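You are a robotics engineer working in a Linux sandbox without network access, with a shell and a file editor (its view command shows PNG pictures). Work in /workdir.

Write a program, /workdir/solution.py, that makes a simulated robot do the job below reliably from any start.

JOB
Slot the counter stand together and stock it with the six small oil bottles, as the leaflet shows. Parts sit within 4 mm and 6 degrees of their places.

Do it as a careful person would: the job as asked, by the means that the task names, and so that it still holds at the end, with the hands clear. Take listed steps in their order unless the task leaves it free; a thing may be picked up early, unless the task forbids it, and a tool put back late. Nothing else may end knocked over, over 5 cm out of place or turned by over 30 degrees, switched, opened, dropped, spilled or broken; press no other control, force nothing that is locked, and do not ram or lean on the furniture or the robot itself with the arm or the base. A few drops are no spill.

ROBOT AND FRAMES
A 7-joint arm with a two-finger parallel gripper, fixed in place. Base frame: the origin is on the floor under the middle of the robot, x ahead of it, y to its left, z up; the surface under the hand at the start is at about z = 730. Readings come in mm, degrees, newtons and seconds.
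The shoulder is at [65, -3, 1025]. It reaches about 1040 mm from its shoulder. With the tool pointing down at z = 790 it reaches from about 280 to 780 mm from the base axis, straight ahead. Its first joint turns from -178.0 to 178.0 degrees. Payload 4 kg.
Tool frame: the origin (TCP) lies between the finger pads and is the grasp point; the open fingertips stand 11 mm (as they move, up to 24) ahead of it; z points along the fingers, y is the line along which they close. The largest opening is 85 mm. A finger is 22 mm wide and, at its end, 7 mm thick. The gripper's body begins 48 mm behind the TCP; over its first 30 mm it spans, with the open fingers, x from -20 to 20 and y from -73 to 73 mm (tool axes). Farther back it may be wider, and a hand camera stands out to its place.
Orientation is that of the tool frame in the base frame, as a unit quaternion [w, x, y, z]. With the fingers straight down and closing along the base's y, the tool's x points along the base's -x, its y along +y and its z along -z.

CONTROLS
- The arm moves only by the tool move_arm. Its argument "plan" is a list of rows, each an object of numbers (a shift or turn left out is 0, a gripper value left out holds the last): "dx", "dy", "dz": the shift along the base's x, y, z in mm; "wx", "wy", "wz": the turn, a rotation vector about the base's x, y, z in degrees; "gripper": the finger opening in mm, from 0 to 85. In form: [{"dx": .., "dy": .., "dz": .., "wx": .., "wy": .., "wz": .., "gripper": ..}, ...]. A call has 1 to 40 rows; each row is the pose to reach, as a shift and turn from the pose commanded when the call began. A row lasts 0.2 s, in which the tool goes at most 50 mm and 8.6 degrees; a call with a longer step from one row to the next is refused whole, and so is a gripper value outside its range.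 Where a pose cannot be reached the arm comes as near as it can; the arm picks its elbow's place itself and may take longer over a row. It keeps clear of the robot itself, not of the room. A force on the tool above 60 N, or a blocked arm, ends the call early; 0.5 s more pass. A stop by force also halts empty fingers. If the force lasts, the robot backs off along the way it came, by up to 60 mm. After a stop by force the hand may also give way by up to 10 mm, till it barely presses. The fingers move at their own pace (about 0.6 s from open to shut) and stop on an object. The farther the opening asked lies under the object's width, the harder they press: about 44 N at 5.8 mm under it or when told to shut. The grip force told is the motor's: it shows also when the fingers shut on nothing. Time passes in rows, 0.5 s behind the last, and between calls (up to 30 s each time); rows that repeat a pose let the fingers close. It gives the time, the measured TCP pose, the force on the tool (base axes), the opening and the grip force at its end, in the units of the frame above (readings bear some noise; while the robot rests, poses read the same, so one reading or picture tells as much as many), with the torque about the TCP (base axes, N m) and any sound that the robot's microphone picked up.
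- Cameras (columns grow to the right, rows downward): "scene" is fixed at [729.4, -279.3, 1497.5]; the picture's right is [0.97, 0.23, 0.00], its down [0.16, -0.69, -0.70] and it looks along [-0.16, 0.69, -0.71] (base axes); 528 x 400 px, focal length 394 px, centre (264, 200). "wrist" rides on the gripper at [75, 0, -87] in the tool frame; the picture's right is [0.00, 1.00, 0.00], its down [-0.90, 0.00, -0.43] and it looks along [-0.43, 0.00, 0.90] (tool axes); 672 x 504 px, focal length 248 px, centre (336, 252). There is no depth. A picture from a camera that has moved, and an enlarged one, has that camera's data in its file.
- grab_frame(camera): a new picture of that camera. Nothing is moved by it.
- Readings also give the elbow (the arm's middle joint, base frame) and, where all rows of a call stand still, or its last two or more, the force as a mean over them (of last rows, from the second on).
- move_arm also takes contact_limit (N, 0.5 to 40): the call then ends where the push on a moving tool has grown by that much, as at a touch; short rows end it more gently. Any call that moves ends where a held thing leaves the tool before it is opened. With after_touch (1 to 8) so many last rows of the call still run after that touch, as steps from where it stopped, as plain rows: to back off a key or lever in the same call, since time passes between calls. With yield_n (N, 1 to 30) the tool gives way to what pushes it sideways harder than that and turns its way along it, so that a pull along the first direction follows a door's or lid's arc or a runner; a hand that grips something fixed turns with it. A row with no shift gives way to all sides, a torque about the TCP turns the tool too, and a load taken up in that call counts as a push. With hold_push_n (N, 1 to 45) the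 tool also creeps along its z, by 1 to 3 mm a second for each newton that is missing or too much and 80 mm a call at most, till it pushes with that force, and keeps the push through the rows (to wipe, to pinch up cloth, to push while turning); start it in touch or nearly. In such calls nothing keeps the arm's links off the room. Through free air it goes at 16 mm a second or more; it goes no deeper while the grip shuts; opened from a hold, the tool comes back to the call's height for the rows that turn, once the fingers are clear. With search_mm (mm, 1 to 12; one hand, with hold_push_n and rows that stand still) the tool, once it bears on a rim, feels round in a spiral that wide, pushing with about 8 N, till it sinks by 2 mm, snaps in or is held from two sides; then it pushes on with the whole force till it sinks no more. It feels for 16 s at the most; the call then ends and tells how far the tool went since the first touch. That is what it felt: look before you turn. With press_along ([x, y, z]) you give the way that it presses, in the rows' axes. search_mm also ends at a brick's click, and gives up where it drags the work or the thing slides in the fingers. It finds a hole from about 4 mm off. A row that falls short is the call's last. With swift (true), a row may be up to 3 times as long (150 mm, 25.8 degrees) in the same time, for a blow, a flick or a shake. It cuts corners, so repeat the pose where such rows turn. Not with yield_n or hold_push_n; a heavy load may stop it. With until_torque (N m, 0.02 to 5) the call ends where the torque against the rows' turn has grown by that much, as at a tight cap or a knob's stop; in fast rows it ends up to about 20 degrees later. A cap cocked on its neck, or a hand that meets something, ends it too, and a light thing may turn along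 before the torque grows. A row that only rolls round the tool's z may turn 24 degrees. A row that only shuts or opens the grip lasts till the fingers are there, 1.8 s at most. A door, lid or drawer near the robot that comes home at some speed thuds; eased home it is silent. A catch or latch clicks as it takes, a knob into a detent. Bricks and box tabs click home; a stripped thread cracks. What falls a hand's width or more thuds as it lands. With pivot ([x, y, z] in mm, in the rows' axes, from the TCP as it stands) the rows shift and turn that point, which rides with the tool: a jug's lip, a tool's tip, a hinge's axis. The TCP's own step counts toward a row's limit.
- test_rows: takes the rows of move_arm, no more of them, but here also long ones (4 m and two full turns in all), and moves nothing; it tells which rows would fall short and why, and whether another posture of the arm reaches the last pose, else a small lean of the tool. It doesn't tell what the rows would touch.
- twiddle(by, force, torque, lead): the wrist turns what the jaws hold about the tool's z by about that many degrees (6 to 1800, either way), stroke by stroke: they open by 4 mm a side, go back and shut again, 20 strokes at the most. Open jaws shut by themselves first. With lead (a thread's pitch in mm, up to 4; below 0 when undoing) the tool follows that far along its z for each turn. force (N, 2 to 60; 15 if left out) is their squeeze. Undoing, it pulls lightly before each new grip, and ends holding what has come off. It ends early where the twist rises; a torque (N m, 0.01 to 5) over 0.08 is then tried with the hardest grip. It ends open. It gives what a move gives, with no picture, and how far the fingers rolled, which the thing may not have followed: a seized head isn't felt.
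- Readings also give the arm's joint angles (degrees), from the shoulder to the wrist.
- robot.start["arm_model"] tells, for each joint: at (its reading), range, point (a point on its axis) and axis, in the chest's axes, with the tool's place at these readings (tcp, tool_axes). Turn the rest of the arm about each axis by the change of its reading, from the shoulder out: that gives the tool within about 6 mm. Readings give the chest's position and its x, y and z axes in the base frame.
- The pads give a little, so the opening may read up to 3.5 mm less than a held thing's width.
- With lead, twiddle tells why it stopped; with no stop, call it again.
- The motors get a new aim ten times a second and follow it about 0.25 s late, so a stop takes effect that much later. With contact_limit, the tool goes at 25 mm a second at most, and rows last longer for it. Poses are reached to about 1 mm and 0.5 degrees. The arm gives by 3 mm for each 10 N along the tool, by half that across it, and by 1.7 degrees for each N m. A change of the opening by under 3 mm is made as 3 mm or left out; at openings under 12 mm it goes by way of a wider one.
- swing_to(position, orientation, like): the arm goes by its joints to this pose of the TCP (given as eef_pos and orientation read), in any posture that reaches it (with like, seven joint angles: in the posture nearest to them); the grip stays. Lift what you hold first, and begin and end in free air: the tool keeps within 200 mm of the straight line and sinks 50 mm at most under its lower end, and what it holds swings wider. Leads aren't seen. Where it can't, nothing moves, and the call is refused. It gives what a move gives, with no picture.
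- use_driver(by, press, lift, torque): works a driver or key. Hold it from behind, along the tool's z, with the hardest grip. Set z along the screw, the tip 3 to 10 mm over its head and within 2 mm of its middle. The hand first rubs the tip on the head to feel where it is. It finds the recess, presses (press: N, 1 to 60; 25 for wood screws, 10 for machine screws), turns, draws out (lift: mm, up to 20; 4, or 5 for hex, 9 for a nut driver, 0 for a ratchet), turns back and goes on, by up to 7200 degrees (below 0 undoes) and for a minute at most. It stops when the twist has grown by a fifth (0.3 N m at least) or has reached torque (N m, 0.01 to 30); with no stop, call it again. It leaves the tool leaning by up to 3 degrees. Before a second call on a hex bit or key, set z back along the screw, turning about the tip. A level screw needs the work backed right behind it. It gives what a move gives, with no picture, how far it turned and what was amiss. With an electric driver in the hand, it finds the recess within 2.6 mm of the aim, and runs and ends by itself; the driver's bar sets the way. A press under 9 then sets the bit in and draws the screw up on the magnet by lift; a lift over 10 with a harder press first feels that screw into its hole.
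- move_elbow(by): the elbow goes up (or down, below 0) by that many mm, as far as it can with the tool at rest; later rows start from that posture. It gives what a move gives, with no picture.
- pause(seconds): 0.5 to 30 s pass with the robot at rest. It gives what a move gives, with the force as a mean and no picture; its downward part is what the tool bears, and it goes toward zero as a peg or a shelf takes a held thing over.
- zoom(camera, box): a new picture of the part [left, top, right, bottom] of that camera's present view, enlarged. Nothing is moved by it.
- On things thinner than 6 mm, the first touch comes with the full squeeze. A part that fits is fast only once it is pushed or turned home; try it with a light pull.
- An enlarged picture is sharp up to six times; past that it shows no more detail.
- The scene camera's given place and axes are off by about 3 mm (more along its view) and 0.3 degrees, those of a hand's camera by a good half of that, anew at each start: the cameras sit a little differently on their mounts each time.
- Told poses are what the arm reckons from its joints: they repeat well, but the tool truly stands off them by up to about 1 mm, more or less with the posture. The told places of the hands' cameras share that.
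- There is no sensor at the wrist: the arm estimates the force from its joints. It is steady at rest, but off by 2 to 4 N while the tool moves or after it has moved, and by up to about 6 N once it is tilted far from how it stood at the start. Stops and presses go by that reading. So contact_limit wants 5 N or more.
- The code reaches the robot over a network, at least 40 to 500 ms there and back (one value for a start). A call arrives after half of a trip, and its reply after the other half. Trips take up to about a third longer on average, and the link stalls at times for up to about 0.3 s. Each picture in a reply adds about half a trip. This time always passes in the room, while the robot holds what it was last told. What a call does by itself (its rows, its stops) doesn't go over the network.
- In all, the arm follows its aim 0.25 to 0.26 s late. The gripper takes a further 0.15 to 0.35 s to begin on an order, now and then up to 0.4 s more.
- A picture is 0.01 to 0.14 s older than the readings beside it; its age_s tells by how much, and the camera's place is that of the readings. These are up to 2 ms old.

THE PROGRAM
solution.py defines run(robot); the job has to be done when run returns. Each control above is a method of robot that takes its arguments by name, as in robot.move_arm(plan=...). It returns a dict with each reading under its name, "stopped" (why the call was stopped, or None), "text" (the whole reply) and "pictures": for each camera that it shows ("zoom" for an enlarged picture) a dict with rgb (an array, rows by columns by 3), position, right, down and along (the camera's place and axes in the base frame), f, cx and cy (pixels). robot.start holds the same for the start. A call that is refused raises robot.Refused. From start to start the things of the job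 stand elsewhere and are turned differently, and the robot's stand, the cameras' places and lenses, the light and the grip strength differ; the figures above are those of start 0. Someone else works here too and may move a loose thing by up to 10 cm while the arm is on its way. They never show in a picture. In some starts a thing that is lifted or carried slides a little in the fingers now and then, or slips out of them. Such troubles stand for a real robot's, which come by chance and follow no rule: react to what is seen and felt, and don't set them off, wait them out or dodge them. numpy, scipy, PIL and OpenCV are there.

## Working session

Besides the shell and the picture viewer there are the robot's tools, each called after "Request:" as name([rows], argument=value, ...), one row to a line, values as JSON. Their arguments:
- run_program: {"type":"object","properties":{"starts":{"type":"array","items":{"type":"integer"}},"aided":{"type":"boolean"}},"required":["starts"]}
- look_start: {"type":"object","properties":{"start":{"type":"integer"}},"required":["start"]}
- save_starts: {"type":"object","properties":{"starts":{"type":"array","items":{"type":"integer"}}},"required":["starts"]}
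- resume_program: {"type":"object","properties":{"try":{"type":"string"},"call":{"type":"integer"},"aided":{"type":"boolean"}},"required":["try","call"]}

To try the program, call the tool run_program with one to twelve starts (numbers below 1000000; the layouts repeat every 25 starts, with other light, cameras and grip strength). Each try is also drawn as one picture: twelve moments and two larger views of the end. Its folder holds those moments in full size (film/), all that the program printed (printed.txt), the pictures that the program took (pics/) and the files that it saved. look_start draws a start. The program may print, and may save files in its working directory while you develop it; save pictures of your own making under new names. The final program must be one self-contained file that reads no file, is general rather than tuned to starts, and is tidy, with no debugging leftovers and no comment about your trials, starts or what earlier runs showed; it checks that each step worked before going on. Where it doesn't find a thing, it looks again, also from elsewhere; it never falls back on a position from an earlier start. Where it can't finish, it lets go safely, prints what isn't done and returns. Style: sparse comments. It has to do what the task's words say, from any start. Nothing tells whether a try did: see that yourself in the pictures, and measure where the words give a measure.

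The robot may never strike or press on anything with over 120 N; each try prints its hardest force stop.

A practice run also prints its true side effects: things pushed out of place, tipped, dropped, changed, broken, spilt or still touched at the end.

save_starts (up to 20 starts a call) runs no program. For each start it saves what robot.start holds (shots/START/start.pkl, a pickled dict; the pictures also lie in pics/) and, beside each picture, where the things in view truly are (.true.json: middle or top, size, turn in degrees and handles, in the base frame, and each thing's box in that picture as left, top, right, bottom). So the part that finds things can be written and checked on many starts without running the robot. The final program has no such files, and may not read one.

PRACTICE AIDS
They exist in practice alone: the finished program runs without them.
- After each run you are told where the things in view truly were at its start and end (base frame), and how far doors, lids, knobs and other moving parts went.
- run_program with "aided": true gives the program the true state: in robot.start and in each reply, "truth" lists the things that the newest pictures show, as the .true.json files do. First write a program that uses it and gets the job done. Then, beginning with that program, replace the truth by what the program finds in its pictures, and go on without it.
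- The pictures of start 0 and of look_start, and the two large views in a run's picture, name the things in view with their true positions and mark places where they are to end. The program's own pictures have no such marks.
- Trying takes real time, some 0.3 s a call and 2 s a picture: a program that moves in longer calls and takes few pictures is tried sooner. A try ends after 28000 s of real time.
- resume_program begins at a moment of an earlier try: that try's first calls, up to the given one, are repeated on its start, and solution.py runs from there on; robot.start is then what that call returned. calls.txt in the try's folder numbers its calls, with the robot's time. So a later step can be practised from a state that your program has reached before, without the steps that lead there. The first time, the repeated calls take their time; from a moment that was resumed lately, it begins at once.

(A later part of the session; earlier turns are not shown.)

```bash
cd /workdir; awk -F'[][|]' '$3>=1352 && $3<=1510' runs/035_start31/log.txt | grep -v ' miss ' | grep -v fingers | sed 's/  */ /g' | cut -c1-170 | head -90
```

```text
[310|1352] X DROP yellow bottle 11 22 [344.5 455.47 887.84]
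[310|1352] TROUBLE dropped ('yellow bottle', array([344.5 , 455.47, 887.84]))
[310|1358] swing [57.1, 23.4, -1.2, 68.7, 0.5, 87.9, -0.3] [58. 23. 0. 69. 0. 88. 0.] [ 0.65 -0.13 0.04 -0.1 -0.06 0.22] 
[315|1373] foot [-0.17 -0.13 0. 0. 0. 0. ] 0.75
[315|1373] found sign board 1.66 [647.48 111.04 742. ] 47 err [ 1. -1.1 -0.5] tilt 0
[315|1373] found yellow bottle 1.3 [344.55 455.55 730. ] 0 err [ 0.4 -0.5 12.2] tilt 0
[318|1382] foot [0.05 0.1 0. 0. 0. 0.05] 0.92
[318|1382] sits side panel [-0.39 0.07 0.14 0.84 0.12 0.27] 0.88 err [ 0.1 -0.6 0.4] tilt 1
[318|1382] sits side panel [-0.45 -0.04 0.33 0.23 -0.04 -0.01] 0.9 err [ 0.8 -1. 0.2] tilt 0
[318|1382] sits cross brace [ 0.13 -0.29 0.64 -0.14 -0.01 -0.07] 0.9 err [1. 0.7 0.4] tilt 1
[318|1382] sits shelf [ 0.31 -0.36 0.14 -1.43 0.06 0.13] 0.92 err [ 0.6 1.3 -0.1] tilt 0
[318|1382] sits shelf [ 0.28 -0.28 -0.1 0.21 0.06 0.11] 0.9 err [0.8 0.7 0.1] tilt 0
[318|1382] sits green rail [ 0.97 -0.16 -0.07 0.36 0.01 -0.24] 0.96 err [1.1 0.8 0.1] tilt 0
[318|1382] sits yellow rail [ 0.77 -0.47 -0.07 -0.09 -0.27 -0.06] 0.98 err [0.6 0.9 0.1] tilt 0
[318|1382] sits green bottle [-0.62 1.14 0.95 0.8 0.29 -0. ] 0.81 err [ 1. 0.4 -0.7] tilt 0
[318|1382] sits green bottle [-0.59 0.52 1.36 0.93 0.02 0. ] 0.7 err [ 0.3 0.7 -1.1] tilt 0
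[318|1382] sits yellow bottle [0.22 0.14 0.82 0.31 0.14 0. ] 0.95 err [ 0.8 1. -0.6] tilt 0
[318|1382] sits yellow bottle [ 0.4 0.39 1.01 0.3 -0. -0. ] 0.86 err [ 0.5 1. -0.8] tilt 0
[318|1382] lean [0.8, 0.2] si(-93,842)t1 si(96,842)t0 cr(1,786)t1 ye(1,796)t0 gr(2,838)t0 bo(1,770)t0 bo(1,812)t0
[318|1382] X advance 12 yellow bottle 2
[318|1382] plan 0.3
[318|1382] stage seat yellow bottle 2
[318|1385] swing [23.3, 23.4, -0.2, 68.8, 0.0, 87.8, 0.1] [24. 23. 0. 69. 0. 88. 0.] [0.59 0.16 0.53 0.11 0.02 0.31] 
[318|1385] pick yellow bottle [ -4.14 0. 125.94] lean 15 firm [ 58. 33. 0. 102. -1. 30. 3.]
[319|1390] sight [ 0.17 -0.06 0. 0. 0. -0. ] 0.6 err [-0.4 -0.6 12.2] tilt 0
[319|1390] TROUBLE the yellow bottle is not where it was None
[319|1393] swing [56.8, 23.2, -1.5, 69.1, 0.6, 87.5, -0.4] [58. 23. 0. 69. 0. 88. 0.] [-0.21 -0.24 0.65 0.04 0.16 0.07] 
[324|1408] foot [-0.18 -0.13 0. 0. 0. -0.05] 0.77
[324|1408] found sign board 1.61 [647.58 111.2 742. ] 47 err [ 0.8 -1.2 -0.5] tilt 0
[324|1408] found yellow bottle 1.56 [344.42 455.78 730. ] 60 err [-0.4 -0.9 12.2] tilt 0
[327|1417] foot [0.25 0.15 0. 0. 0. 0.03] 0.91
[327|1417] sits side panel [-0.49 0.19 -0.2 0.82 0.28 0.32] 0.89 err [-0.1 -0.7 0.7] tilt 1
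[327|1417] sits side panel [-0.47 -0.1 -0.06 0.28 0.14 0.05] 0.9 err [ 0.5 -0.8 0.6] tilt 0
[327|1417] sits cross brace [ 0.26 -0.41 1.09 0.14 0.03 -0.03] 0.95 err [ 0.8 0.9 -0.1] tilt 1
[327|1417] sits shelf [ 0.32 -0.18 -0.34 -1.09 0.12 0.18] 0.92 err [0.6 1.1 0.4] tilt 0
[327|1417] sits shelf [ 0.29 0.01 -0.62 0.47 0.09 0.16] 0.91 err [0.7 0.5 0.6] tilt 0
[327|1417] sits green rail [ 0.98 -0.11 -0.29 0.34 0.03 -0.2 ] 0.97 err [1. 0.7 0.3] tilt 0
[327|1417] sits yellow rail [ 0.77 -0.49 -0.27 -0.17 -0.16 -0.01] 0.99 err [0.5 0.8 0.3] tilt 0
[327|1417] sits green bottle [-0.79 1.3 0.2 0.63 0.28 0. ] 0.92 err [1.1 0.1 0.1] tilt 0
[327|1417] sits green bottle [-0.67 0.8 0.65 0.81 0.03 -0. ] 0.76 err [ 0.3 0.3 -0.4] tilt 0
[327|1417] sits yellow bottle [0.04 0.26 0.18 0.25 0.17 0. ] 0.93 err [0.9 0.8 0.1] tilt 0
[327|1417] sits yellow bottle [ 0.38 0.61 0.39 0.29 0.02 -0. ] 0.85 err [ 0.5 0.8 -0.1] tilt 0
[327|1417] lean [0.8, 0.3] si(-93,842)t1 si(96,842)t0 cr(1,786)t1 ye(1,796)t0 gr(2,838)t0 bo(1,770)t0 bo(1,812)t0
[327|1417] X advance 12 yellow bottle 3
[327|1417] plan 0.3
[327|1417] stage seat yellow bottle 3
[327|1420] swing [23.6, 23.3, -0.2, 68.9, 0.3, 87.7, 0.3] [24. 23. 0. 69. -0. 88. 0.] [-0.29 -0.04 0.12 -0.22 -0.05 -0.32] 
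[327|1420] pick yellow bottle [ -4.14 0. 125.94] lean 15 firm [ 58. 33. 0. 102. -1. 30. 3.]
[328|1425] sight [ 0.44 -0.66 0. 0. 0. -0. ] 0.63 err [-0.8 -0.2 12.2] tilt 0
[329|1429] sight [ 0.01 0.24 0. 0. 0. -0. ] 0.67 err [-0.8 -0.5 12.2] tilt 0
[329|1430] width 27.2 [-1.7 1.2 0.2] 38.7
[329|1432] TROUBLE the yellow bottle was not gripped None
[329|1435] swing [56.7, 23.3, -1.6, 68.8, 0.7, 87.8, -0.4] [58. 23. 0. 69. -0. 88. 0.] [0.65 0.27 0.01 0. 0. 0.15] 
[334|1450] foot [-0.14 -0.38 0. 0. 0. -0.05] 0.77
[334|1450] found sign board 1.61 [647.57 111.12 742. ] 47 err [ 0.9 -1.1 -0.5] tilt 0
[334|1450] found yellow bottle 1.61 [345.53 454.46 730. ] 60 err [ 0.2 0.7 12.2] tilt 0
[337|1459] foot [0.07 0.44 0. 0. 0. 0.09] 0.92
[337|1459] sits side panel [-0.33 0.17 -0.14 0.82 0.24 0.24] 0.88 err [-0.2 -0.8 0.7] tilt 1
[337|1459] sits side panel [-0.36 -0.1 0.19 0.28 -0.06 0.05] 0.89 err [ 0.6 -0.9 0.3] tilt 0
[337|1459] sits cross brace [ 0.2 -0.3 0.92 0.02 -0.03 -0.09] 0.85 err [0.9 0.7 0.1] tilt 1
[337|1459] sits shelf [ 0.3 -0.22 -0.27 -1.27 0.09 0.11] 0.91 err [0.6 1.1 0.3] tilt 0
[337|1459] sits shelf [ 0.31 -0. -0.47 0.46 0.08 0.08] 0.89 err [0.8 0.4 0.5] tilt 0
[337|1459] sits green rail [ 1.04 -0.12 -0.19 0.35 0.01 -0.25] 0.96 err [1.1 0.6 0.2] tilt 0
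[337|1459] sits yellow rail [ 0.74 -0.46 -0.12 -0.08 -0.2 -0.05] 0.96 err [0.6 0.8 0.1] tilt 0
[337|1459] sits green bottle [-0.65 1.34 0.35 0.66 0.24 -0. ] 0.86 err [ 1. 0.1 -0.1] tilt 0
[337|1459] sits green bottle [-0.57 0.72 0.67 0.77 0.02 -0. ] 0.79 err [ 0.3 0.3 -0.4] tilt 0
[337|1459] sits yellow bottle [ 0.2 0.27 0.23 0.24 0.09 -0. ] 0.95 err [0.9 0.7 0. ] tilt 0
[337|1459] sits yellow bottle [ 0.42 0.54 0.4 0.25 -0.02 -0. ] 0.91 err [ 0.5 0.7 -0.2] tilt 0
[337|1459] lean [0.8, 0.3] si(-93,842)t1 si(96,842)t0 cr(1,786)t1 ye(1,796)t0 gr(2,838)t0 bo(1,770)t0 bo(1,812)t0
[337|1459] X advance 12 yellow bottle 4
[337|1459] plan 1.3
[337|1459] stage seat yellow bottle 4
[337|1462] swing [23.5, 23.5, 0.0, 68.6, 0.0, 88.0, 0.5] [24. 23. 0. 69. -0. 88. 0.] [-0.17 0.38 0.22 0.02 -0.11 -0.21] 
[337|1462] pick yellow bottle [ -1.39 0. 124.77] lean 5 firm [58. 38. 0. 90. -0. 47. 2.]
[338|1467] sight [ 1.37 1.32 0. 0. 0. -0. ] 0.61 err [-1.2 -0.6 12.2] tilt 0
[339|1471] sight [ 0.18 -0.19 0. 0. 0. -0. ] 0.63 err [-1.3 -0.4 12.2] tilt 0
[339|1472] width 28.3 [-1.1 -0.1 -0.4] 38.8
[339|1474] TROUBLE the yellow bottle was not gripped None
[339|1477] swing [57.0, 23.1, -1.5, 69.3, 0.8, 87.4, -0.5] [58. 23. 0. 69. -0. 88. 0.] [-0.07 -0.36 0.27 -0.17 0.3 0.1 ] 
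[344|1492] foot [-0.14 -0.39 0. 0. 0. -0.11] 0.74
[344|1492] found sign board 1.68 [647.48 111.15 742. ] 47 err [ 0.9 -1.2 -0.5] tilt 0
[344|1492] found yellow bottle 1.31 [348.19 451.53 730. ] 0 err [-3.2 3.5 12.2] tilt 0
[347|1501] foot [0.07 0.44 0. 0. 0. 0.08] 0.93
[347|1501] sits side panel [-0.43 0.04 0.1 0.84 0.09 0.28] 0.89 err [ 0.1 -0.7 0.4] tilt 1
[347|1501] sits side panel [-0.44 -0.02 0.14 0.25 -0. 0.07] 0.89 err [ 0.6 -1.1 0.4] tilt 0
[347|1501] sits cross brace [ 0.12 -0.43 0.91 0.08 0.03 -0.04] 0.95 err [1. 0.8 0.1] tilt 1
[347|1501] sits shelf [ 0.3 -0.32 -0.01 -0.98 0.13 0.18] 0.93 err [0.7 1.2 0. ] tilt 0
[347|1501] sits shelf [ 0.24 -0.25 -0.21 0.31 0.05 0.13] 0.9 err [0.9 0.6 0.2] tilt 0
[347|1501] sits green rail [ 0.97 -0.2 -0.12 0.36 0.06 -0.18] 0.96 err [1.2 0.7 0.1] tilt 0
[347|1501] sits yellow rail [ 0.82 -0.54 -0.02 -0.15 -0.04 0.03] 0.96 err [0.5 0.8 0. ] tilt 0
```

```bash
cd /workdir; cat dev/c_vision.py
```

```text
# ---------------------------------------------------------------- pictures

def tints(rgb):
    """Log ratios of red to green and green to blue, and log brightness."""
    v = np.log(rgb + 8.)
    return np.stack([v[..., 0] - v[..., 1], v[..., 1] - v[..., 2], v.mean(-1)], -1)


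def table_tint(rgb):
    t = tints(np.asarray(rgb, np.float32)[::4, ::4]).reshape(-1, 3)
    wood = (t[:, 0] > -.05) & (t[:, 0] < .3) & (t[:, 1] > .13) & (t[:, 1] < .6) & (t[:, 2] > 4.3)
    return np.median(t[wood] if wood.sum() > 200 else t, axis=0)


def likeness(rgb, colour, wood):
    """How well pixels match a colour (0 to 1), judged against the table's wood."""
    def ramp(v, zero, one):
        return np.clip((v - zero) / (one - zero), 0, 1)
    rg, gb, light = np.moveaxis(tints(rgb) - wood.astype(np.float32), -1, 0)
    name = COLOURS[colour]
    if name == 'red':
        return ramp(rg, .18, .32) * ramp(gb, .12, .0)
    if name == 'blue':
        return ramp(gb, -.24, -.34) * ramp(rg, -.04, -.12)
    if name == 'green':
        return ramp(rg, -.1, -.2) * ramp(gb, -.2, -.08)
    if name == 'yellow':
        return ramp(gb, .1, .28) * ramp(rg, -.08, 0) * ramp(rg, .35, .25)
    if name == 'white':
        return ramp(gb, -.08, -.14) * ramp(light, -.6, -.3) * ramp(rg, .03, -.03) * ramp(rg, -.24, -.16)
    if name == 'black':
        return ramp(light, -.35, -.6) * ramp(rg, .05, -.01) * ramp(rg, -.24, -.16) * ramp(gb, .02, -.08)
    return ramp(light, -.1, -.3) * ramp(gb, .06, -.01) * ramp(rg, -.09, -.03) * ramp(rg, .3, .2)


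class View:
    """One picture with the pose of its camera (x right, y down, z along)."""

    def __init__(self, picture, wood):
        u, _, vt = np.linalg.svd(np.array([picture[k] for k in ('right', 'down', 'along')], float).T)
        self.told = np.eye(4)
        self.told[:3, :3], self.told[:3, 3] = u @ vt, picture['position']
        self.pose = self.told
        self.f, self.centre = picture['f'], np.array([picture['cx'], picture['cy']]) - .5
        self.rgb = np.asarray(picture['rgb'], np.float32)
        self.wood = wood
        self.hand = []

    def project(self, points, pose=None):
        pose = self.pose if pose is None else pose
        q = (np.asarray(points, float) - pose[:3, 3]) @ pose[:3, :3]
        return q[..., :2] / np.maximum(q[..., 2:], 1.) * self.f + self.centre

    def shows(self, pixels, margin=0):
        h, w = self.rgb.shape[:2]
        return np.all((pixels >= margin) & (pixels <= (w - 1 - margin, h - 1 - margin)), axis=-1)

    def free_sight(self, things, colour):
        """How far each pixel sees past known things; not at all where one of this colour shows."""
        patches = []
        for thing in things:
            for box in thing.shape.boxes:
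                points = apply(thing.pose, corners(box))
                near = norm(points - self.pose[:3, 3], axis=1).min() * (thing.shape.colour != colour)
                patches.append((near, self.project(points).clip(-9999, 9999).round().astype(np.int32)))
        depth = np.full(self.rgb.shape[:2], 9999, np.float32)
        for near, outline in sorted(patches, key=lambda patch: -patch[0]):
            cv2.fillConvexPoly(depth, cv2.convexHull(outline), float(near))
        return cv2.erode(depth, np.ones((3, 3), np.uint8))


def hidden(points, eye, pose, boxes, grow):
    """Which points the boxes of a body at `pose` hide from the eye."""
    T = inv(pose)
    p = apply(T, points)[:, None]
    d = apply(T, eye) - p
    d[np.abs(d) < 1e-9] = 1e-9
    a, b = (boxes[:, 0::2] - grow - p) / d, (boxes[:, 1::2] + grow - p) / d
    enter, leave = np.minimum(a, b).max(2), np.maximum(a, b).min(2)
    return ((enter < leave) & (leave > 0) & (enter < 1)).any(1)


def limbs(shape, eye):
    """The edges along which the round stretches of a shape meet the eye."""
    out = []
    for radius, low, high in shape.rounds:
        if norm(eye[:2]) > 1.3 * radius:
            for way in (1, -1):
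                a = np.arctan2(eye[1], eye[0]) + way * np.arccos(radius / norm(eye[:2]))
                n = np.array([np.cos(a), np.sin(a), 0.])
                ahead = .3 * way * np.array([n[1], -n[0], 0.])
                out += edge(n * radius + (0, 0, low), n * radius + (0, 0, high), n + ahead, n - ahead, 2.)
    return out


class Edges:
    """The edges of a shape that a view should show, with the peaks of contrast found across each."""

    def __init__(self, view, shape, pose, reach, others=()):
        self.view = view
        eye = apply(inv(pose), view.pose[:3, 3])
        points, tangents, n1, n2, colours = shape.points, shape.tangents, shape.n1, shape.n2, shape.colours
        extra = limbs(shape, eye)
        if extra:
            points, tangents, n1, n2 = (np.vstack([a, b]) for a, b in zip((points, tangents, n1, n2), zip(*extra)))
            colours = np.full(len(points), shape.colour)
        distance = norm(eye - points, axis=1)
        f1, f2 = ((n * (eye - points)).sum(1) / distance for n in (n1, n2))
        world = apply(pose, points)
        pixels = view.project(world)
        keep = (np.maximum(f1, f2) > .03) & view.shows(pixels, 4)
        keep[keep] = ~hidden(points[keep], eye, np.eye(4), shape.boxes, -1.3)
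        for thing in [*view.hand, *others]:
            keep[keep] = ~hidden(world[keep], view.pose[:3, 3], thing.pose, thing.shape.boxes, .3)
        self.points, self.pixels, self.scale = points[keep], pixels[keep], view.f / distance[keep]
        self.count = len(self.points)
        if not self.count:
            return
        along = view.project(apply(pose, self.points + tangents[keep] * .1)) - self.pixels
        along /= norm(along, axis=1)[:, None] + 1e-9
        self.normals = along[:, ::-1] * (1, -1)
        front = np.where((f1 > f2)[:, None], n2, n1) + .01 * (n1 + n2)
        outward = view.project(apply(pose, self.points + front[keep] * .1)) - self.pixels
        self.normals *= np.where((outward * self.normals).sum(1) < 0, -1, 1)[:, None]
        self.outline = np.minimum(f1, f2)[keep] < 0
        half = int(min(200, reach * self.scale.max() + 8))
        lines = self.pixels[:, None] + np.arange(-half, half + 1)[:, None] * self.normals[:, None]
        rgb = 0
        for t in (-2, -1, 0, 1, 2):
            at = (lines + t * along[:, None]).astype(np.float32)
            rgb += cv2.remap(view.rgb, at[..., 0], at[..., 1], cv2.INTER_LINEAR, borderMode=cv2.BORDER_REPLICATE) / 5
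        slope = norm(ndimage.gaussian_filter1d(rgb, 1.1, axis=1, order=1), axis=2) * view.shows(lines)
        own = np.zeros_like(slope)
        for colour in np.unique(colours[keep]):
            rows = colours[keep] == colour
            own[rows] = likeness(rgb[rows], colour, view.wood)
        within, beyond = np.maximum(np.roll(own, 2, axis=1), np.roll(own, 4, axis=1)), np.roll(own, -3, axis=1)
        within = np.where(self.outline[:, None], within * (1 - .4 * beyond), np.maximum(within, beyond))
        before, after = np.roll(slope, 1, axis=1), np.roll(slope, -1, axis=1)
        merit = slope ** 2 / (slope ** 2 + (1 + .025 * rgb.mean(2)) ** 2) * (.25 + .75 * within)
        merit *= (slope > before) & (slope >= after)
        merit[:, [0, 1, 2, 3, -3, -2, -1]] = 0
        place = np.arange(-half, half + 1) + .5 * (before - after) / np.minimum(before - 2 * slope + after, -1e-6)
        best = np.argsort(-merit, axis=1)[:, :8]
        self.peaks, self.merit = (np.take_along_axis(a, best, 1) for a in (place.clip(-half, half), merit))

    def offsets(self, pose, camera=None):
        """How far each sample moves across its edge, in pixels."""
        return ((self.view.project(apply(pose, self.points), camera) - self.pixels) * self.normals).sum(1)

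    def match(self, pose, gate):
        """The likeliest contrast peak within `gate` mm of each sample: its offset and merit."""
        away = self.peaks - self.offsets(pose)[:, None]
        fitting = self.merit * np.clip(1 - (away / np.maximum(gate * self.scale, 1.8)[:, None]) ** 2, 0, 1)
        best = np.arange(self.count), fitting.argmax(1)
        return self.peaks[best], self.merit[best] * (fitting[best] > 0)


def settle(J, peaks, merit, widths, x, prior):
    """Draw each row of x toward where samples that move by J @ x lie on contrast peaks; gives them best first."""
    rows = np.arange(len(J))
    for width in widths:
        away = peaks - (x @ J.T)[..., None]
        fitting = merit / (1 + (away / width[:, None]) ** 2) ** 2
        k = fitting.argmax(2)
        weight = np.take_along_axis(fitting, k[..., None], 2)[..., 0]
        score = weight.mean(1) - .01 * ((x + prior) ** 2).sum(1)
        weight = weight / width ** 2
        normal = np.einsum('mr,ri,rj->mij', weight, J, J, optimize=True) + 3 * np.eye(len(prior))
        x = np.linalg.solve(normal, ((weight * peaks[rows, k]) @ J - 3 * prior)[..., None])[..., 0]
        order = np.argsort(-score)[:max(20, len(x) * 2 // 3)]
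        x, score = x[order], score[order]
    return x, score


def fit(views, shape, pose, spread, others=(), pivot=None, rivals=3):
    """Shift and turn a shape by up to `spread`, in its own axes or a pivot's, till its edges lie on those seen.

    Gives the pose and the share of the outline that the pictures bear out.
    """
    spread = np.array(spread, float)
    free = np.flatnonzero(spread)
    centre = frame(*shape.middle) if pivot is None else pivot
    travel = spread * np.r_[1, 1, 1, np.radians(np.abs(shape.radii @ centre[:3, :3] ** 2))]

    def moved(x):
        v = np.zeros(6)
        v[free] = x * spread[free]
        return pose @ centre @ twist(v) @ inv(centre)

    def measure(x, reach):
        sets = [e for e in (Edges(view, shape, moved(x), reach, others) for view in views) if e.count]
        if sum(e.count for e in sets) < 20:
            return None
        steps = [moved(x + .01 * d) for d in np.eye(len(free))]
        J = np.vstack([np.stack([e.offsets(T) for T in steps], 1) / .01 for e in sets])
        return J, *(np.concatenate([getattr(e, name) for e in sets]) for name in ('peaks', 'merit', 'scale', 'outline'))

    def refine(x):
        for widths in ((1., .7, .5), (.4, .3, .3, .3)):
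            found = measure(x, 2.5)
            if not found:
                return -1., x, 0.
            J, peaks, merit, scale, outline = found
            (step,), (score,) = settle(J, peaks, merit, [np.hypot(.7, w * scale) for w in widths], 0 * x[None], x)
            x = x + step
        close = np.abs(peaks - (J @ step)[:, None]) < np.hypot(.9, .45 * scale)[:, None]
        return score, x, float((close & (merit > .35)).any(1)[outline].sum() / max(outline.sum(), 20))

    zero = np.zeros(len(free))
    found = measure(zero, norm(travel))
    if not found:
        return pose, 0.
    J, peaks, merit, scale, _ = (a[::1 + len(a) // 300] for a in found)
    starts = np.vstack([zero, np.random.default_rng(0).uniform(-1, 1, (80 * rivals, len(free)))])
    widths = [np.hypot(1., w * scale) for w in np.geomspace(max(1., travel.max() / 4), .5, 8)]
    distinct = []
    for x in settle(J, peaks, merit, widths, starts, zero)[0]:
        if len(distinct) < rivals and all(np.abs((x - other) * travel[free]).max() > 1 for other in distinct):
            distinct.append(x)
    _, x, support = max(map(refine, distinct), key=lambda result: result[0])
    return moved(x), support


class Search:
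    """Finds a shape by its colour in a set of views, given the things that are known."""

    def __init__(self, views, shape, others):
        self.views, self.shape, self.others = views, shape, others
        self.like = [np.pad(cv2.GaussianBlur(likeness(v.rgb, shape.colour, v.wood), (0, 0), .8), 1) for v in views]
        self.free = [np.pad(v.free_sight([*v.hand, *others], shape.colour), 1) for v in views]

    def seen(self, points):
        """For each point, the sum of its likeness over the views that show it, and their number."""
        total, looks = np.zeros(points.shape[:-1]), np.zeros(points.shape[:-1])
        for view, like, free in zip(self.views, self.like, self.free):
            k = (view.project(points) + 1.5).astype(int)
            k = k[..., 1].clip(0, like.shape[0] - 1), k[..., 0].clip(0, like.shape[1] - 1)
            shown = norm(points - view.pose[:3, 3], axis=-1) < free[k]
            total += like[k] * shown
            looks += shown
        return total, looks

    def score(self, inside, outside):
        (on, on_looks), (off, off_looks) = self.seen(inside), self.seen(outside)
        return (on / (on_looks + .15)).mean(-1) - (off.sum(-1) + .3) / (off_looks.sum(-1) + 1)

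    def guesses(self, z, around, radius, count):
        """Poses, best first, at which the colours suit the shape if it stands at height z."""
        shape = self.shape
        inside, outside = shape.inside + (0, 0, z), shape.outside + (0, 0, z)
        anchor = inside[0] * (1, 1, 0)
        steps = np.arange(-radius, radius + 1, 6. if shape is FOOT else 3.)
        spots = np.array(np.meshgrid(around[0] + steps, around[1] + steps, [0.])).reshape(3, -1).T
        total, looks = self.seen(spots + (0, 0, inside[0, 2]))
        spots = spots[total > .45 * np.maximum(looks, 1)]
        turn = 1 if shape.rounds else 360 if shape is PANEL else 180
        scored = []
        for yaw in np.arange(0, turn, 3.):
            R = frame(yaw=yaw)
            total, looks = self.seen(spots[:, None] + apply(R, inside[[len(inside) // 2, -1]] - anchor))
            at = spots[total.sum(1) >= .3 * looks.sum(1)]
            score = self.score(*(at[:, None] + apply(R, points - anchor) for points in (inside, outside)))
            scored.append(np.c_[score, at - apply(R, anchor), np.full(len(at), yaw)])
        scored = np.vstack(scored)
        scored = scored[scored[:, 0] > .15]
        out = []
        while len(scored) and len(out) < count:
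            _, x, y, _, yaw = scored[scored[:, 0].argmax()]
            out.append(frame(x, y, z, yaw))
            apart = np.abs((scored[:, 4] - yaw + turn / 2) % turn - turn / 2)
            scored = scored[(norm(scored[:, 1:3] - (x, y), axis=1) > 18) | (apart > 12)]
        return out

    def weigh(self, guess, spread):
        """The part as fitted near a guess, with a merit of up to 2 for its colours and edges."""
        shape = self.shape
        pose, support = fit(self.views, shape, guess, spread, self.others, rivals=2)
        tests = [(shape.on, shape.off)] * bool(spread[2]) + [(shape.inside, shape.outside)] * bool(pose[2, 2] > .99)
        return support + max(self.score(apply(pose, on), apply(pose, off)) for on, off in tests), Thing(shape, pose)


def ranked(rated):
    return sorted(rated, key=lambda pair: -pair[0])


class Hull:
    """The share of views in which each cell of a space over the table has the colour of a shape."""

    def __init__(self, search, around, radius, step):
        self.shape, self.step = search.shape, step
        self.low = np.array([around[0] - radius, around[1] - radius, TABLE + 2 - step])
        cells = np.indices([int(length / step) for length in (2 * radius, 2 * radius, 260)])
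        total, looks = search.seen(self.low + step * np.moveaxis(cells, 0, -1))
        self.share = total / (looks + .3)
        self.share[..., 0] = -1

    def score(self, turn, middle):
        """How well the shape fills the hull, for rotation matrices and places of its middle."""
        def at(points):
            p = (points - self.shape.middle) @ turn.swapaxes(-1, -2) + middle[..., None, :]
            return ndimage.map_coordinates(self.share, np.moveaxis(p - self.low, -1, 0) / self.step,
                                           order=1, mode='nearest')
        return at(self.shape.on).mean(-1) - at(self.shape.off).clip(0).mean(-1)

    def climb(self, spot, n=500):
        """The best of many random poses around a spot, each improved by random steps."""
        rng = np.random.default_rng(0)
        rolls = np.where(rng.random(n) < .6, rng.choice((-90, 90), n), rng.uniform(-180, 180, n))
        turn = Rotation.from_euler('ZYX', np.c_[rng.uniform(-180, 180, n), rng.normal(0, 12, n), rolls], degrees=True)
        middle = spot + turn.apply(self.shape.middle - self.shape.on.mean(0)) + rng.normal(0, (10, 10, 5), (n, 3))
        turn = turn.as_matrix()
        score = self.score(turn, middle)
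        for k, size in enumerate(np.geomspace(14, 1.5, 90)):
            steps = rng.normal(0, size, (n, 6)) * (rng.random((n, 6)) < .5)
            new_turn = turn @ Rotation.from_rotvec(steps[:, 3:] / self.shape.radii).as_matrix()
            new_middle = middle + np.einsum('nij,nj->ni', turn, steps[:, :3])
            new_score = self.score(new_turn, new_middle)
            better = new_score > score
            turn[better], middle[better], score[better] = new_turn[better], new_middle[better], new_score[better]
            if k % 15 == 14:
                best = np.repeat(np.argsort(-score), 2)[:n]
                turn, middle, score = turn[best], middle[best], score[best]
        pose = frame(*middle[0])
        pose[:3, :3] = turn[0]
        return score[0], Thing(self.shape, pose @ frame(*-self.shape.middle))

    def guesses(self, count):
        """Places, best first, where the shape may lie in any pose."""
        blobs, n = ndimage.label(self.share > .55, np.ones((3, 3, 3)))
        sizes = np.bincount(blobs.ravel())[1:] * self.step ** 3
        labels = [k + 1 for k in np.argsort(-sizes)[:10] if sizes[k] > 1500]
        spots = [self.low + self.step * np.array(c) for c in ndimage.center_of_mass(blobs > 0, blobs, labels)]
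        out = []
        for score, thing in ranked(map(self.climb, spots)):
            log('    hull', self.shape.name, round(score, 2), thing.middle(), off(self, self.shape, thing.pose))  #dbg
            if score > .25 and not any(map(thing.overlaps, out)):
                out.append(thing)
        return out[:count]
```

```bash
cd /workdir; grep -B3 'fell short' runs/035_start31/log.txt | tail -n 32 | sed 's/  */ /g' | cut -c1-200; awk -F'[][|]' '$3>=1909 && $3<=1935' runs/035_start31/log.txt | grep -v fingers | grep -v hull | sed 's/  */ /g' | cut -c1-190 | tail -22; awk -F'[][|]' '$3>=50 && $3<=64' runs/035_start25/log.txt | sed 's/  */ /g' | cut -c1-170
```

```text
[249|1093] miss [-16.31 5.87 125.2 ] [ 1.8 -6.03 -5.31] F [-0.8 1.5 -0.1] [-0.17, 0.1, 0.09] j [17.7, 52.7, -1.1, 32.9, -0.5, 117.1, 28.5] 
[249|1093] TROUBLE the arm was stopped: it fell short None
--
[265|1147] pick green bottle [-14.5 0. 120.07] lean 29 [19. 71. 0. 43. 1. 95. 33.]
[265|1148] fingers 42 42.0 
[265|1149] miss [-16.6 5.57 125.78] [ 1.67 -5.68 -5.61] F [-1.9 -0.1 -1.7] [-0.15, 0.02, 0.07] j [16.9, 53.0, -3.8, 32.3, 1.2, 117.6, 27.5] 
[265|1149] TROUBLE the arm was stopped: it fell short None
--
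[418|1796] width 54.7 [0. 0.1 1. ] 38.9
[418|1797] miss [0.11 0.3 0.35] [-0.32 0.05 0.28] F [ 0.5 -1. -0.1] [0.09, 0.21, 0.22] j [32.2, 66.4, -2.1, 33.9, 2.0, 78.0, 6.0] 
[418|1798] miss [ 149.16 -131.82 145.64] [ 45.24 11.38 -65.86] F [-0.4 0. -0.9] [-0.22, 0.2, 0.28] j [43.8, 55.3, 2.8, 21.5, 6.6, 117.0, 30.5] 
[418|1798] TROUBLE the arm was stopped: it fell short ('sign board', array([ 503.41, 351.94, 1023.98]))
--
[418|1801] miss [ 147.96 -132.82 122.79] [ 45.6 11.2 -65.85] F [ 0.1 -0.5 -1.1] [-0.16, 0.09, 0.06] j [46.7, 53.1, 10.2, 43.2, 0.7, 97.5, 30.5] 
[418|1802] fingers 75.0 74.9 
[418|1803] miss [ 148.35 -132.8 123.41] [ 45.6 11.2 -65.85] F [-0.8 0. -0.3] [-0.05, 0.07, 0.19] j [51.3, 52.4, 9.5, 44.7, 0.2, 97.4, 25.5] 
[418|1803] TROUBLE the arm was stopped: it fell short None
--
[547|2334] width 54.7 [ 0.7 1.8 -1.6] 38.2
[547|2335] miss [-0.6 1.85 -0.34] [-0. -0.07 -0.44] F [-3.2 1.8 -1.6] [0.3, -0.03, -0.26] j [29.1, 72.3, -8.5, 27.7, -6.5, 73.1, 27.7] 
[547|2336] miss [112.14 -89.12 183.77] [ 30.24 21.06 -45.51] F [-0.9 -0.5 -2.9] [0.06, 0.15, 0.18] j [51.6, 56.9, 16.1, 20.2, -3.7, 118.0, 52.7] 
[547|2336] TROUBLE the arm was stopped: it fell short ('sign board', array([ 477.54, 363.05, 1059.45]))
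--
[570|2423] miss [-1.86 -1.12 -1.12] [-0.19 0.19 -0.37] F [-7.2 -7.7 1.9] [-0.44, 0.79, 0.84] j [89.1, 79.1, 12.8, 101.4, 100.8, 87.2, 82.1] 
[570|2423] arc -89 [ 24. 40. 0. 116. -43. 43. 147.]
[570|2424] miss [ 8.83 13.22 -0.03] [-5.68 -5.78 13.29] F [ 0. -1.4 -0.5] [0.02, 0.27, 0.47] j [84.6, 78.8, 59.8, 38.3, 3.9, 117.6, 170.4] 
[570|2424] TROUBLE the arm was stopped: it fell short ('sign board', array([367.25, 324.56, 937.7 ]))
--
[570|2427] miss [ 8.73 12.92 0.51] [-5.69 -5.84 13.19] F [-1.8 -2.1 0.6] [0.06, -0.01, 0.82] j [83.4, 83.5, 54.3, 37.5, 2.9, 115.2, 163.5] 
[570|2428] fingers 75.0 74.9 
[570|2429] miss [ 31.11 -2.59 -17.06] [-5.11 -5.9 13.6 ] F [-3.4 -2.4 -1.1] [-0.24, -0.24, 0.83] j [83.9, 83.7, 56.6, 34.5, 1.1, 117.9, 164.7] 
[570|2429] TROUBLE the arm was stopped: it fell short None
[454|1918] sits green rail [ 0.71 -0.06 0.18 0.69 0.19 -0.08] 0.96 err [-0. 0.5 -0.2] tilt 0
[454|1918] sits yellow rail [ 0.37 -0.51 -0.12 -0.27 -0. -0.09] 0.99 err [0.2 1.3 0.1] tilt 0
[454|1918] sits yellow bottle [-0.2 0.17 0.76 0.29 0.19 -0. ] 0.89 err [ 1.3 0.8 -0.5] tilt 0
[454|1918] sits yellow bottle [ 0.12 0.37 1.03 0.3 0.01 -0. ] 0.87 err [ 0.8 0.9 -0.8] tilt 0
[454|1918] lean [0.3, 0.4] si(-94,842)t0 si(97,842)t0 cr(0,786)t1 ye(1,796)t0 gr(1,838)t0 bo(0,770)t0 bo(1,812)t0
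[454|1918] X advance 7 green bottle 2
[454|1918] plan 0.0
[454|1918] stage seat green bottle 2
[454|1919] miss [ 0.18 -0.48 0.19] [-0.25 -0.03 -0.04] F [-1.3 -1.9 -0.8] [0.07, -0.07, -0.07] j [65.1, -13.9, 43.8, 119.1, -5.4, 35.4, 24.8] 
[454|1921] swing [23.2, 23.3, -0.5, 68.8, 0.2, 87.7, 0.0] [24. 23. 0. 69. -0. 88. 0.] [ 0.38 0.02 0.01 -0.02 0.11 0.2 ] 
[454|1921] pick green bottle [ -4.14 0. 125.94] lean 15 firm [ 47. 20. 0. 127. 2. 18. -4.]
[454|1923] miss [-1.03 -0.54 -0.55] [-0.11 -0.11 0.3 ] F [-1.7 -0.7 1.5] [0.01, 0.05, 0.16] j [36.2, 6.8, -12.0, 114.7, 3.1, 43.8, -4.5] 
[454|1924] miss [-0.73 -0.64 -0.35] [-0.01 -0.07 0.31] F [-2.3 -1. 0.1] [0.04, -0.07, 0.11] j [38.6, 16.1, -10.1, 124.1, 8.2, 25.4, -9.6] 
[455|1926] sight [ 0.46 -0.37 0. 0. 0. 0. ] 0.87 err [-0.2 -0.5 0.2] tilt 0
[455|1927] miss [-0.09 -0.07 -0.08] [-0.01 -0.07 0.31] F [-1.4 -1.5 -0.3] [0.14, -0.13, 0.21] j [38.8, 16.6, -9.9, 124.3, 8.5, 24.5, -9.9] 
[455|1928] miss [ 0.11 -0.37 0.42] [-0.01 -0.07 0.31] F [-1.2 -0.3 1.7] [-0.07, 0.24, 0.05] j [40.8, 20.6, -7.6, 126.7, 10.7, 18.1, -12.0] 
[456|1930] sight [-0.26 0.24 0. 0. 0. 0. ] 0.91 err [ 0. -0.8 0.2] tilt 0
[456|1931] width 23.6 [-1.1 -0.2 1.7] 38.9
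[456|1932] miss [-0.09 0.13 0.12] [-0.04 0.04 0.21] F [-3.3 1.2 -1.9] [-0.25, -0.08, -0.06] j [39.2, 17.4, -9.5, 124.9, 9.0, 23.1, -10.5] 
[456|1933] miss [ 0.37 -0.02 -0.3 ] [0.1 0.26 0.26] F [-2.1 -1.1 -2.8] [0.06, -0.09, -0.1] j [37.4, 29.7, -9.8, 74.2, 6.5, 61.7, -6.6] 
[456|1934] miss [ 0.67 0.18 17. ] [ 0.14 -0.09 0.02] F [-2.9 -1. -0.5] [-0.13, -0.14, 0.08] j [37.6, 31.1, -9.4, 79.0, 7.2, 55.3, -7.5] stopped in row 4: the force on the tool changed by as 
[456|1934] TROUBLE something is in the way ('green bottle', array([493.75, 406.94, 912.76]))
[15|50] miss [ 0.5 -0.22 -0.93] [ 0.08 0.11 -0.16] F [ 0.8 -0.1 1.2] [-0.06, 0.11, -0.05] j [3.3, 26.0, 27.1, 72.2, -16.2, 59.9, 11.0] 
[16|52] foot [-0.1 0.04 0. 0. 0. -0.01] 0.98
[16|52] found side panel 1.53 [442.65 527.12 742. ] 56 err [-0.2 -1.7 -0.5] tilt 0
[16|52] found side panel 1.49 [684.97 240.85 742. ] 35 err [ 0.3 -1.3 -0.5] tilt 0
[16|52] found cross brace 1.64 [407.67 549.99 742. ] 56 err [-0.1 -1.7 0. ] tilt 0
[16|52] found sign board 1.38 [709.16 206.92 742. ] 36 err [ 0.2 -1.2 -0.5] tilt 0
[16|52] found green rail 1.56 [733.54 172.85 742. ] 35 err [-0.7 -1.8 0. ] tilt 0
[16|52] found yellow rail 1.41 [372.73 573.42 742. ] 56 err [ 0.9 -2.1 0. ] tilt 0
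[16|52] found shelf 1.79 [518.66 136.63 730. ] 140 err [-1.4 -0.4 0. ] tilt 0
[16|52] found shelf 1.77 [328.95 312.39 730. ] 127 err [-0.9 -0.6 0. ] tilt 0
[16|52] found green bottle 1.6 [714.64 56.42 730. ] 0 err [ 0.4 -1.4 0.2] tilt 0
[16|52] found green bottle 1.58 [613.91 18.15 730. ] 0 err [ 0.1 -1.1 0.2] tilt 0
[16|52] found green bottle 1.57 [878.99 213.08 730. ] 0 err [ 1. -2.1 0.2] tilt 0
[16|52] found yellow bottle 1.75 [275.79 571.23 730. ] 0 err [ 2.2 -1.2 0.2] tilt 0
[16|52] found yellow bottle 1.73 [216.81 440.45 730. ] 0 err [ 2.2 -0.4 0.2] tilt 0
[16|52] found yellow bottle 1.7 [341.2 675.53 730. ] 0 err [ 1.8 -0.5 0.2] tilt 0
[16|52] pull 94.0 [-83.14 -38.89 0. ]
[16|53] fingers 85 85.1 
[16|54] miss [0.08 0.49 1.06] [-0.12 -0.04 -0.08] F [-0.1 0.1 1.1] [-0.15, 0.14, -0.04] j [40.6, 59.7, 12.1, 40.5, -11.9, 60.5, 4.1] 
[16|55] miss [ 0.08 0.19 -0.44] [-0.18 0.07 0.03] F [ 0.2 -0.8 0.4] [0.1, -0.12, -0.11] j [41.2, 64.7, 12.5, 46.8, -14.1, 49.6, 5.9] 
[17|57] foot [ 0.4 0.24 0. 0. 0. -0. ] 0.75
[17|58] miss [ 0.36 -0.05 -0.46] [-0.18 0.07 0.03] F [ 0.4 -0.2 0.7] [-0.01, 0.01, 0.1] j [41.1, 68.4, 11.7, 48.2, -14.4, 44.5, 6.3] 
[17|59] miss [46.97 23.44 7.04] [ 0.35 -0.87 0.19] F [0.3 0.2 0.2] [-0.19, 0.33, 0.06] j [42.7, 60.1, 10.3, 67.1, -14.3, 33.0, 7.9] stopped in row 14: the force on the to
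[17|60] miss [ 0.15 -0.23 -0.3 ] [-0.14 0.07 -0.01] F [-0.5 -1.4 0.5] [0.15, -0.11, 0.18] j [42.6, 61.3, 10.5, 64.0, -14.1, 34.8, 7.5] 
[17|61] miss [ 0.6 -0.41 0.44] [-0.04 0.28 0. ] F [ 0.7 0.3 -0.9] [-0.12, 0.11, 0.14] j [61.7, -5.7, 17.6, 130.2, 19.1, 18.6, -23.2] 
[18|63] foot [ 4.76 -0.17 0. 0. 0. 0.23] 0.09
[18|63] foot [15.03 -0.1 0. 0. 0. 0.27] 0.46
[18|63] TROUBLE the stand is not where it was None
[18|64] miss [-0.39 0.25 -0. ] [-0.04 0.24 0. ] F [ 0.6 1. -0.4] [-0.14, 0.18, -0.21] j [65.4, -11.4, 18.3, 120.0, 16.8, 34.5, -20.6] 
```

```bash
cd /workdir; cp -r dev /tmp/dev_bak9; grep -h -A8 '\] pull' runs/0[23]*/log.txt | grep -E 'pull|stopped' | sed 's/  */ /g' | cut -c1-150 | tail -40; cat /tmp/sub.py; cat dev/t_plan.py
```

```text
[16|51] pull 94.0 [-83.15 -38.86 0. ]
[16|52] pull 82.0 [-55.92 -59.97 0. ]
[16|52] pull 94.0 [-83.09 -38.98 0. ]
[16|51] pull 82.0 [-55.85 -60.04 0. ]
[16|52] pull 26.0 [-19.76 -16.9 0. ]
[16|51] pull 82.0 [-55.8 -60.08 0. ]
[16|52] pull 94.0 [-83.14 -38.89 0. ]
[17|59] miss [46.97 23.44 7.04] [ 0.35 -0.87 0.19] F [0.3 0.2 0.2] [-0.19, 0.33, 0.06] j [42.7, 60.1, 10.3, 67.1, -14.3, 33.0, 7.9] stopped in row 14:
[30|102] pull 54.0 [-46.08 -21.84 0. ]
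def sub(f,a,b):
    s=open('/workdir/dev/'+f).read(); assert s.count(a)==1,(f,a,s.count(a)); open('/workdir/dev/'+f,'w').write(s.replace(a,b))
exec(open('/workdir/dev/lib.py').read()); exec(src('a_geom.py','b_shapes.py','c_vision.py','d_arm.py','e_plan.py','f_site.py','g_job.py','z_dbg.py'))
def world(s):
    d=json.load(open(f'/workdir/shots/{s}/pics/000_scene.true.json'))
    tr=d if isinstance(d,list) else d.get('things',d)
    it=truth_items(tr); base=[p for m,p in it if m is FOOT][0]
    if [t for t in tr if t['name']=='stand foot'][0]['size'][0]<200: base=base@frame(yaw=90)
    if abs(wrap(yaw_of(base)+90-bearing(base)))>90: base=base@frame(yaw=180)
    job=Job.__new__(Job); job.base=base; job.loose=[Thing(m,p) for m,p in it if m is not FOOT]; job.racks=[]; job.placed={}; job.load=None
    job.tries=collections.Counter(); job.failed=collections.Counter(); job.chance=np.random.default_rng(s)
    for t in job.loose: job.note_rack(t)
    job.ground=cv2.convexHull(np.vstack([t.points() for t in job.surroundings()])[:, :2].astype(np.float32))[:,0]
    for _ in range(20):
        if not workable(job.base,8): job.base=job.base@frame(y=-8)
    return job
def lean(T): return round(np.degrees(np.arccos(-T[2,2])))
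if __name__=='__main__':
    rng=np.random.default_rng(0)
    for s in range(12):
        job=world(s); out=[]; t0=time.time()
        for seat in STEPS:
            c=[t for t in job.loose if t.shape is seat.shape]
            if not c: out.append('-'); job.placed[seat]=seat.pose; continue
            th=min(c,key=lambda t: norm(t.middle()-(job.base@seat.pose)[:3,3]))
            try:
                st,g,pose,place=job.choose(th,seat); out.append(f"{st[0]}{lean(g.tool)}/{_LOG[-1].split()[-1]}")
            except TypeError: out.append('FAIL'+str(blocked(th,UP,job.surroundings(th))))
            job.loose.remove(th); job.placed[seat]=seat.pose
        print(s,len(job.racks),' '.join(out),round(time.time()-t0))
def load_views(run,idx):
    V,M=pickle.load(open(glob.glob('/workdir/runs/'+run+'*')[0]+'/views.pkl','rb')); out=[]
    for i in idx:
        d=V[i-1]; v=View.__new__(View); v.rgb=cv2.imdecode(d['rgb'],1).astype(np.float32); v.index=0
        for k in ('told','pose','f','centre','wood'): setattr(v,k,d[k])
        v.hand=[Thing(body(round(d['width']),False),d['told']@inv(MOUNT))]; out.append(v)
    return out,V[idx[0]-1]['base']
def state(run,call):
    d=pickle.load(open(glob.glob('/workdir/runs/'+run+'*')[0]+'/states.pkl','rb'))[call]
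    job=world(0); job.base,job.ground=d['base'],d['ground']; job.racks=[Thing(RACK,T) for T in d['racks']]
    job.loose=[Thing(KIT[k],T) for k,T in d['loose']]; job.placed={STEPS[k]:T for k,T in d['placed'].items()}
    return job
```

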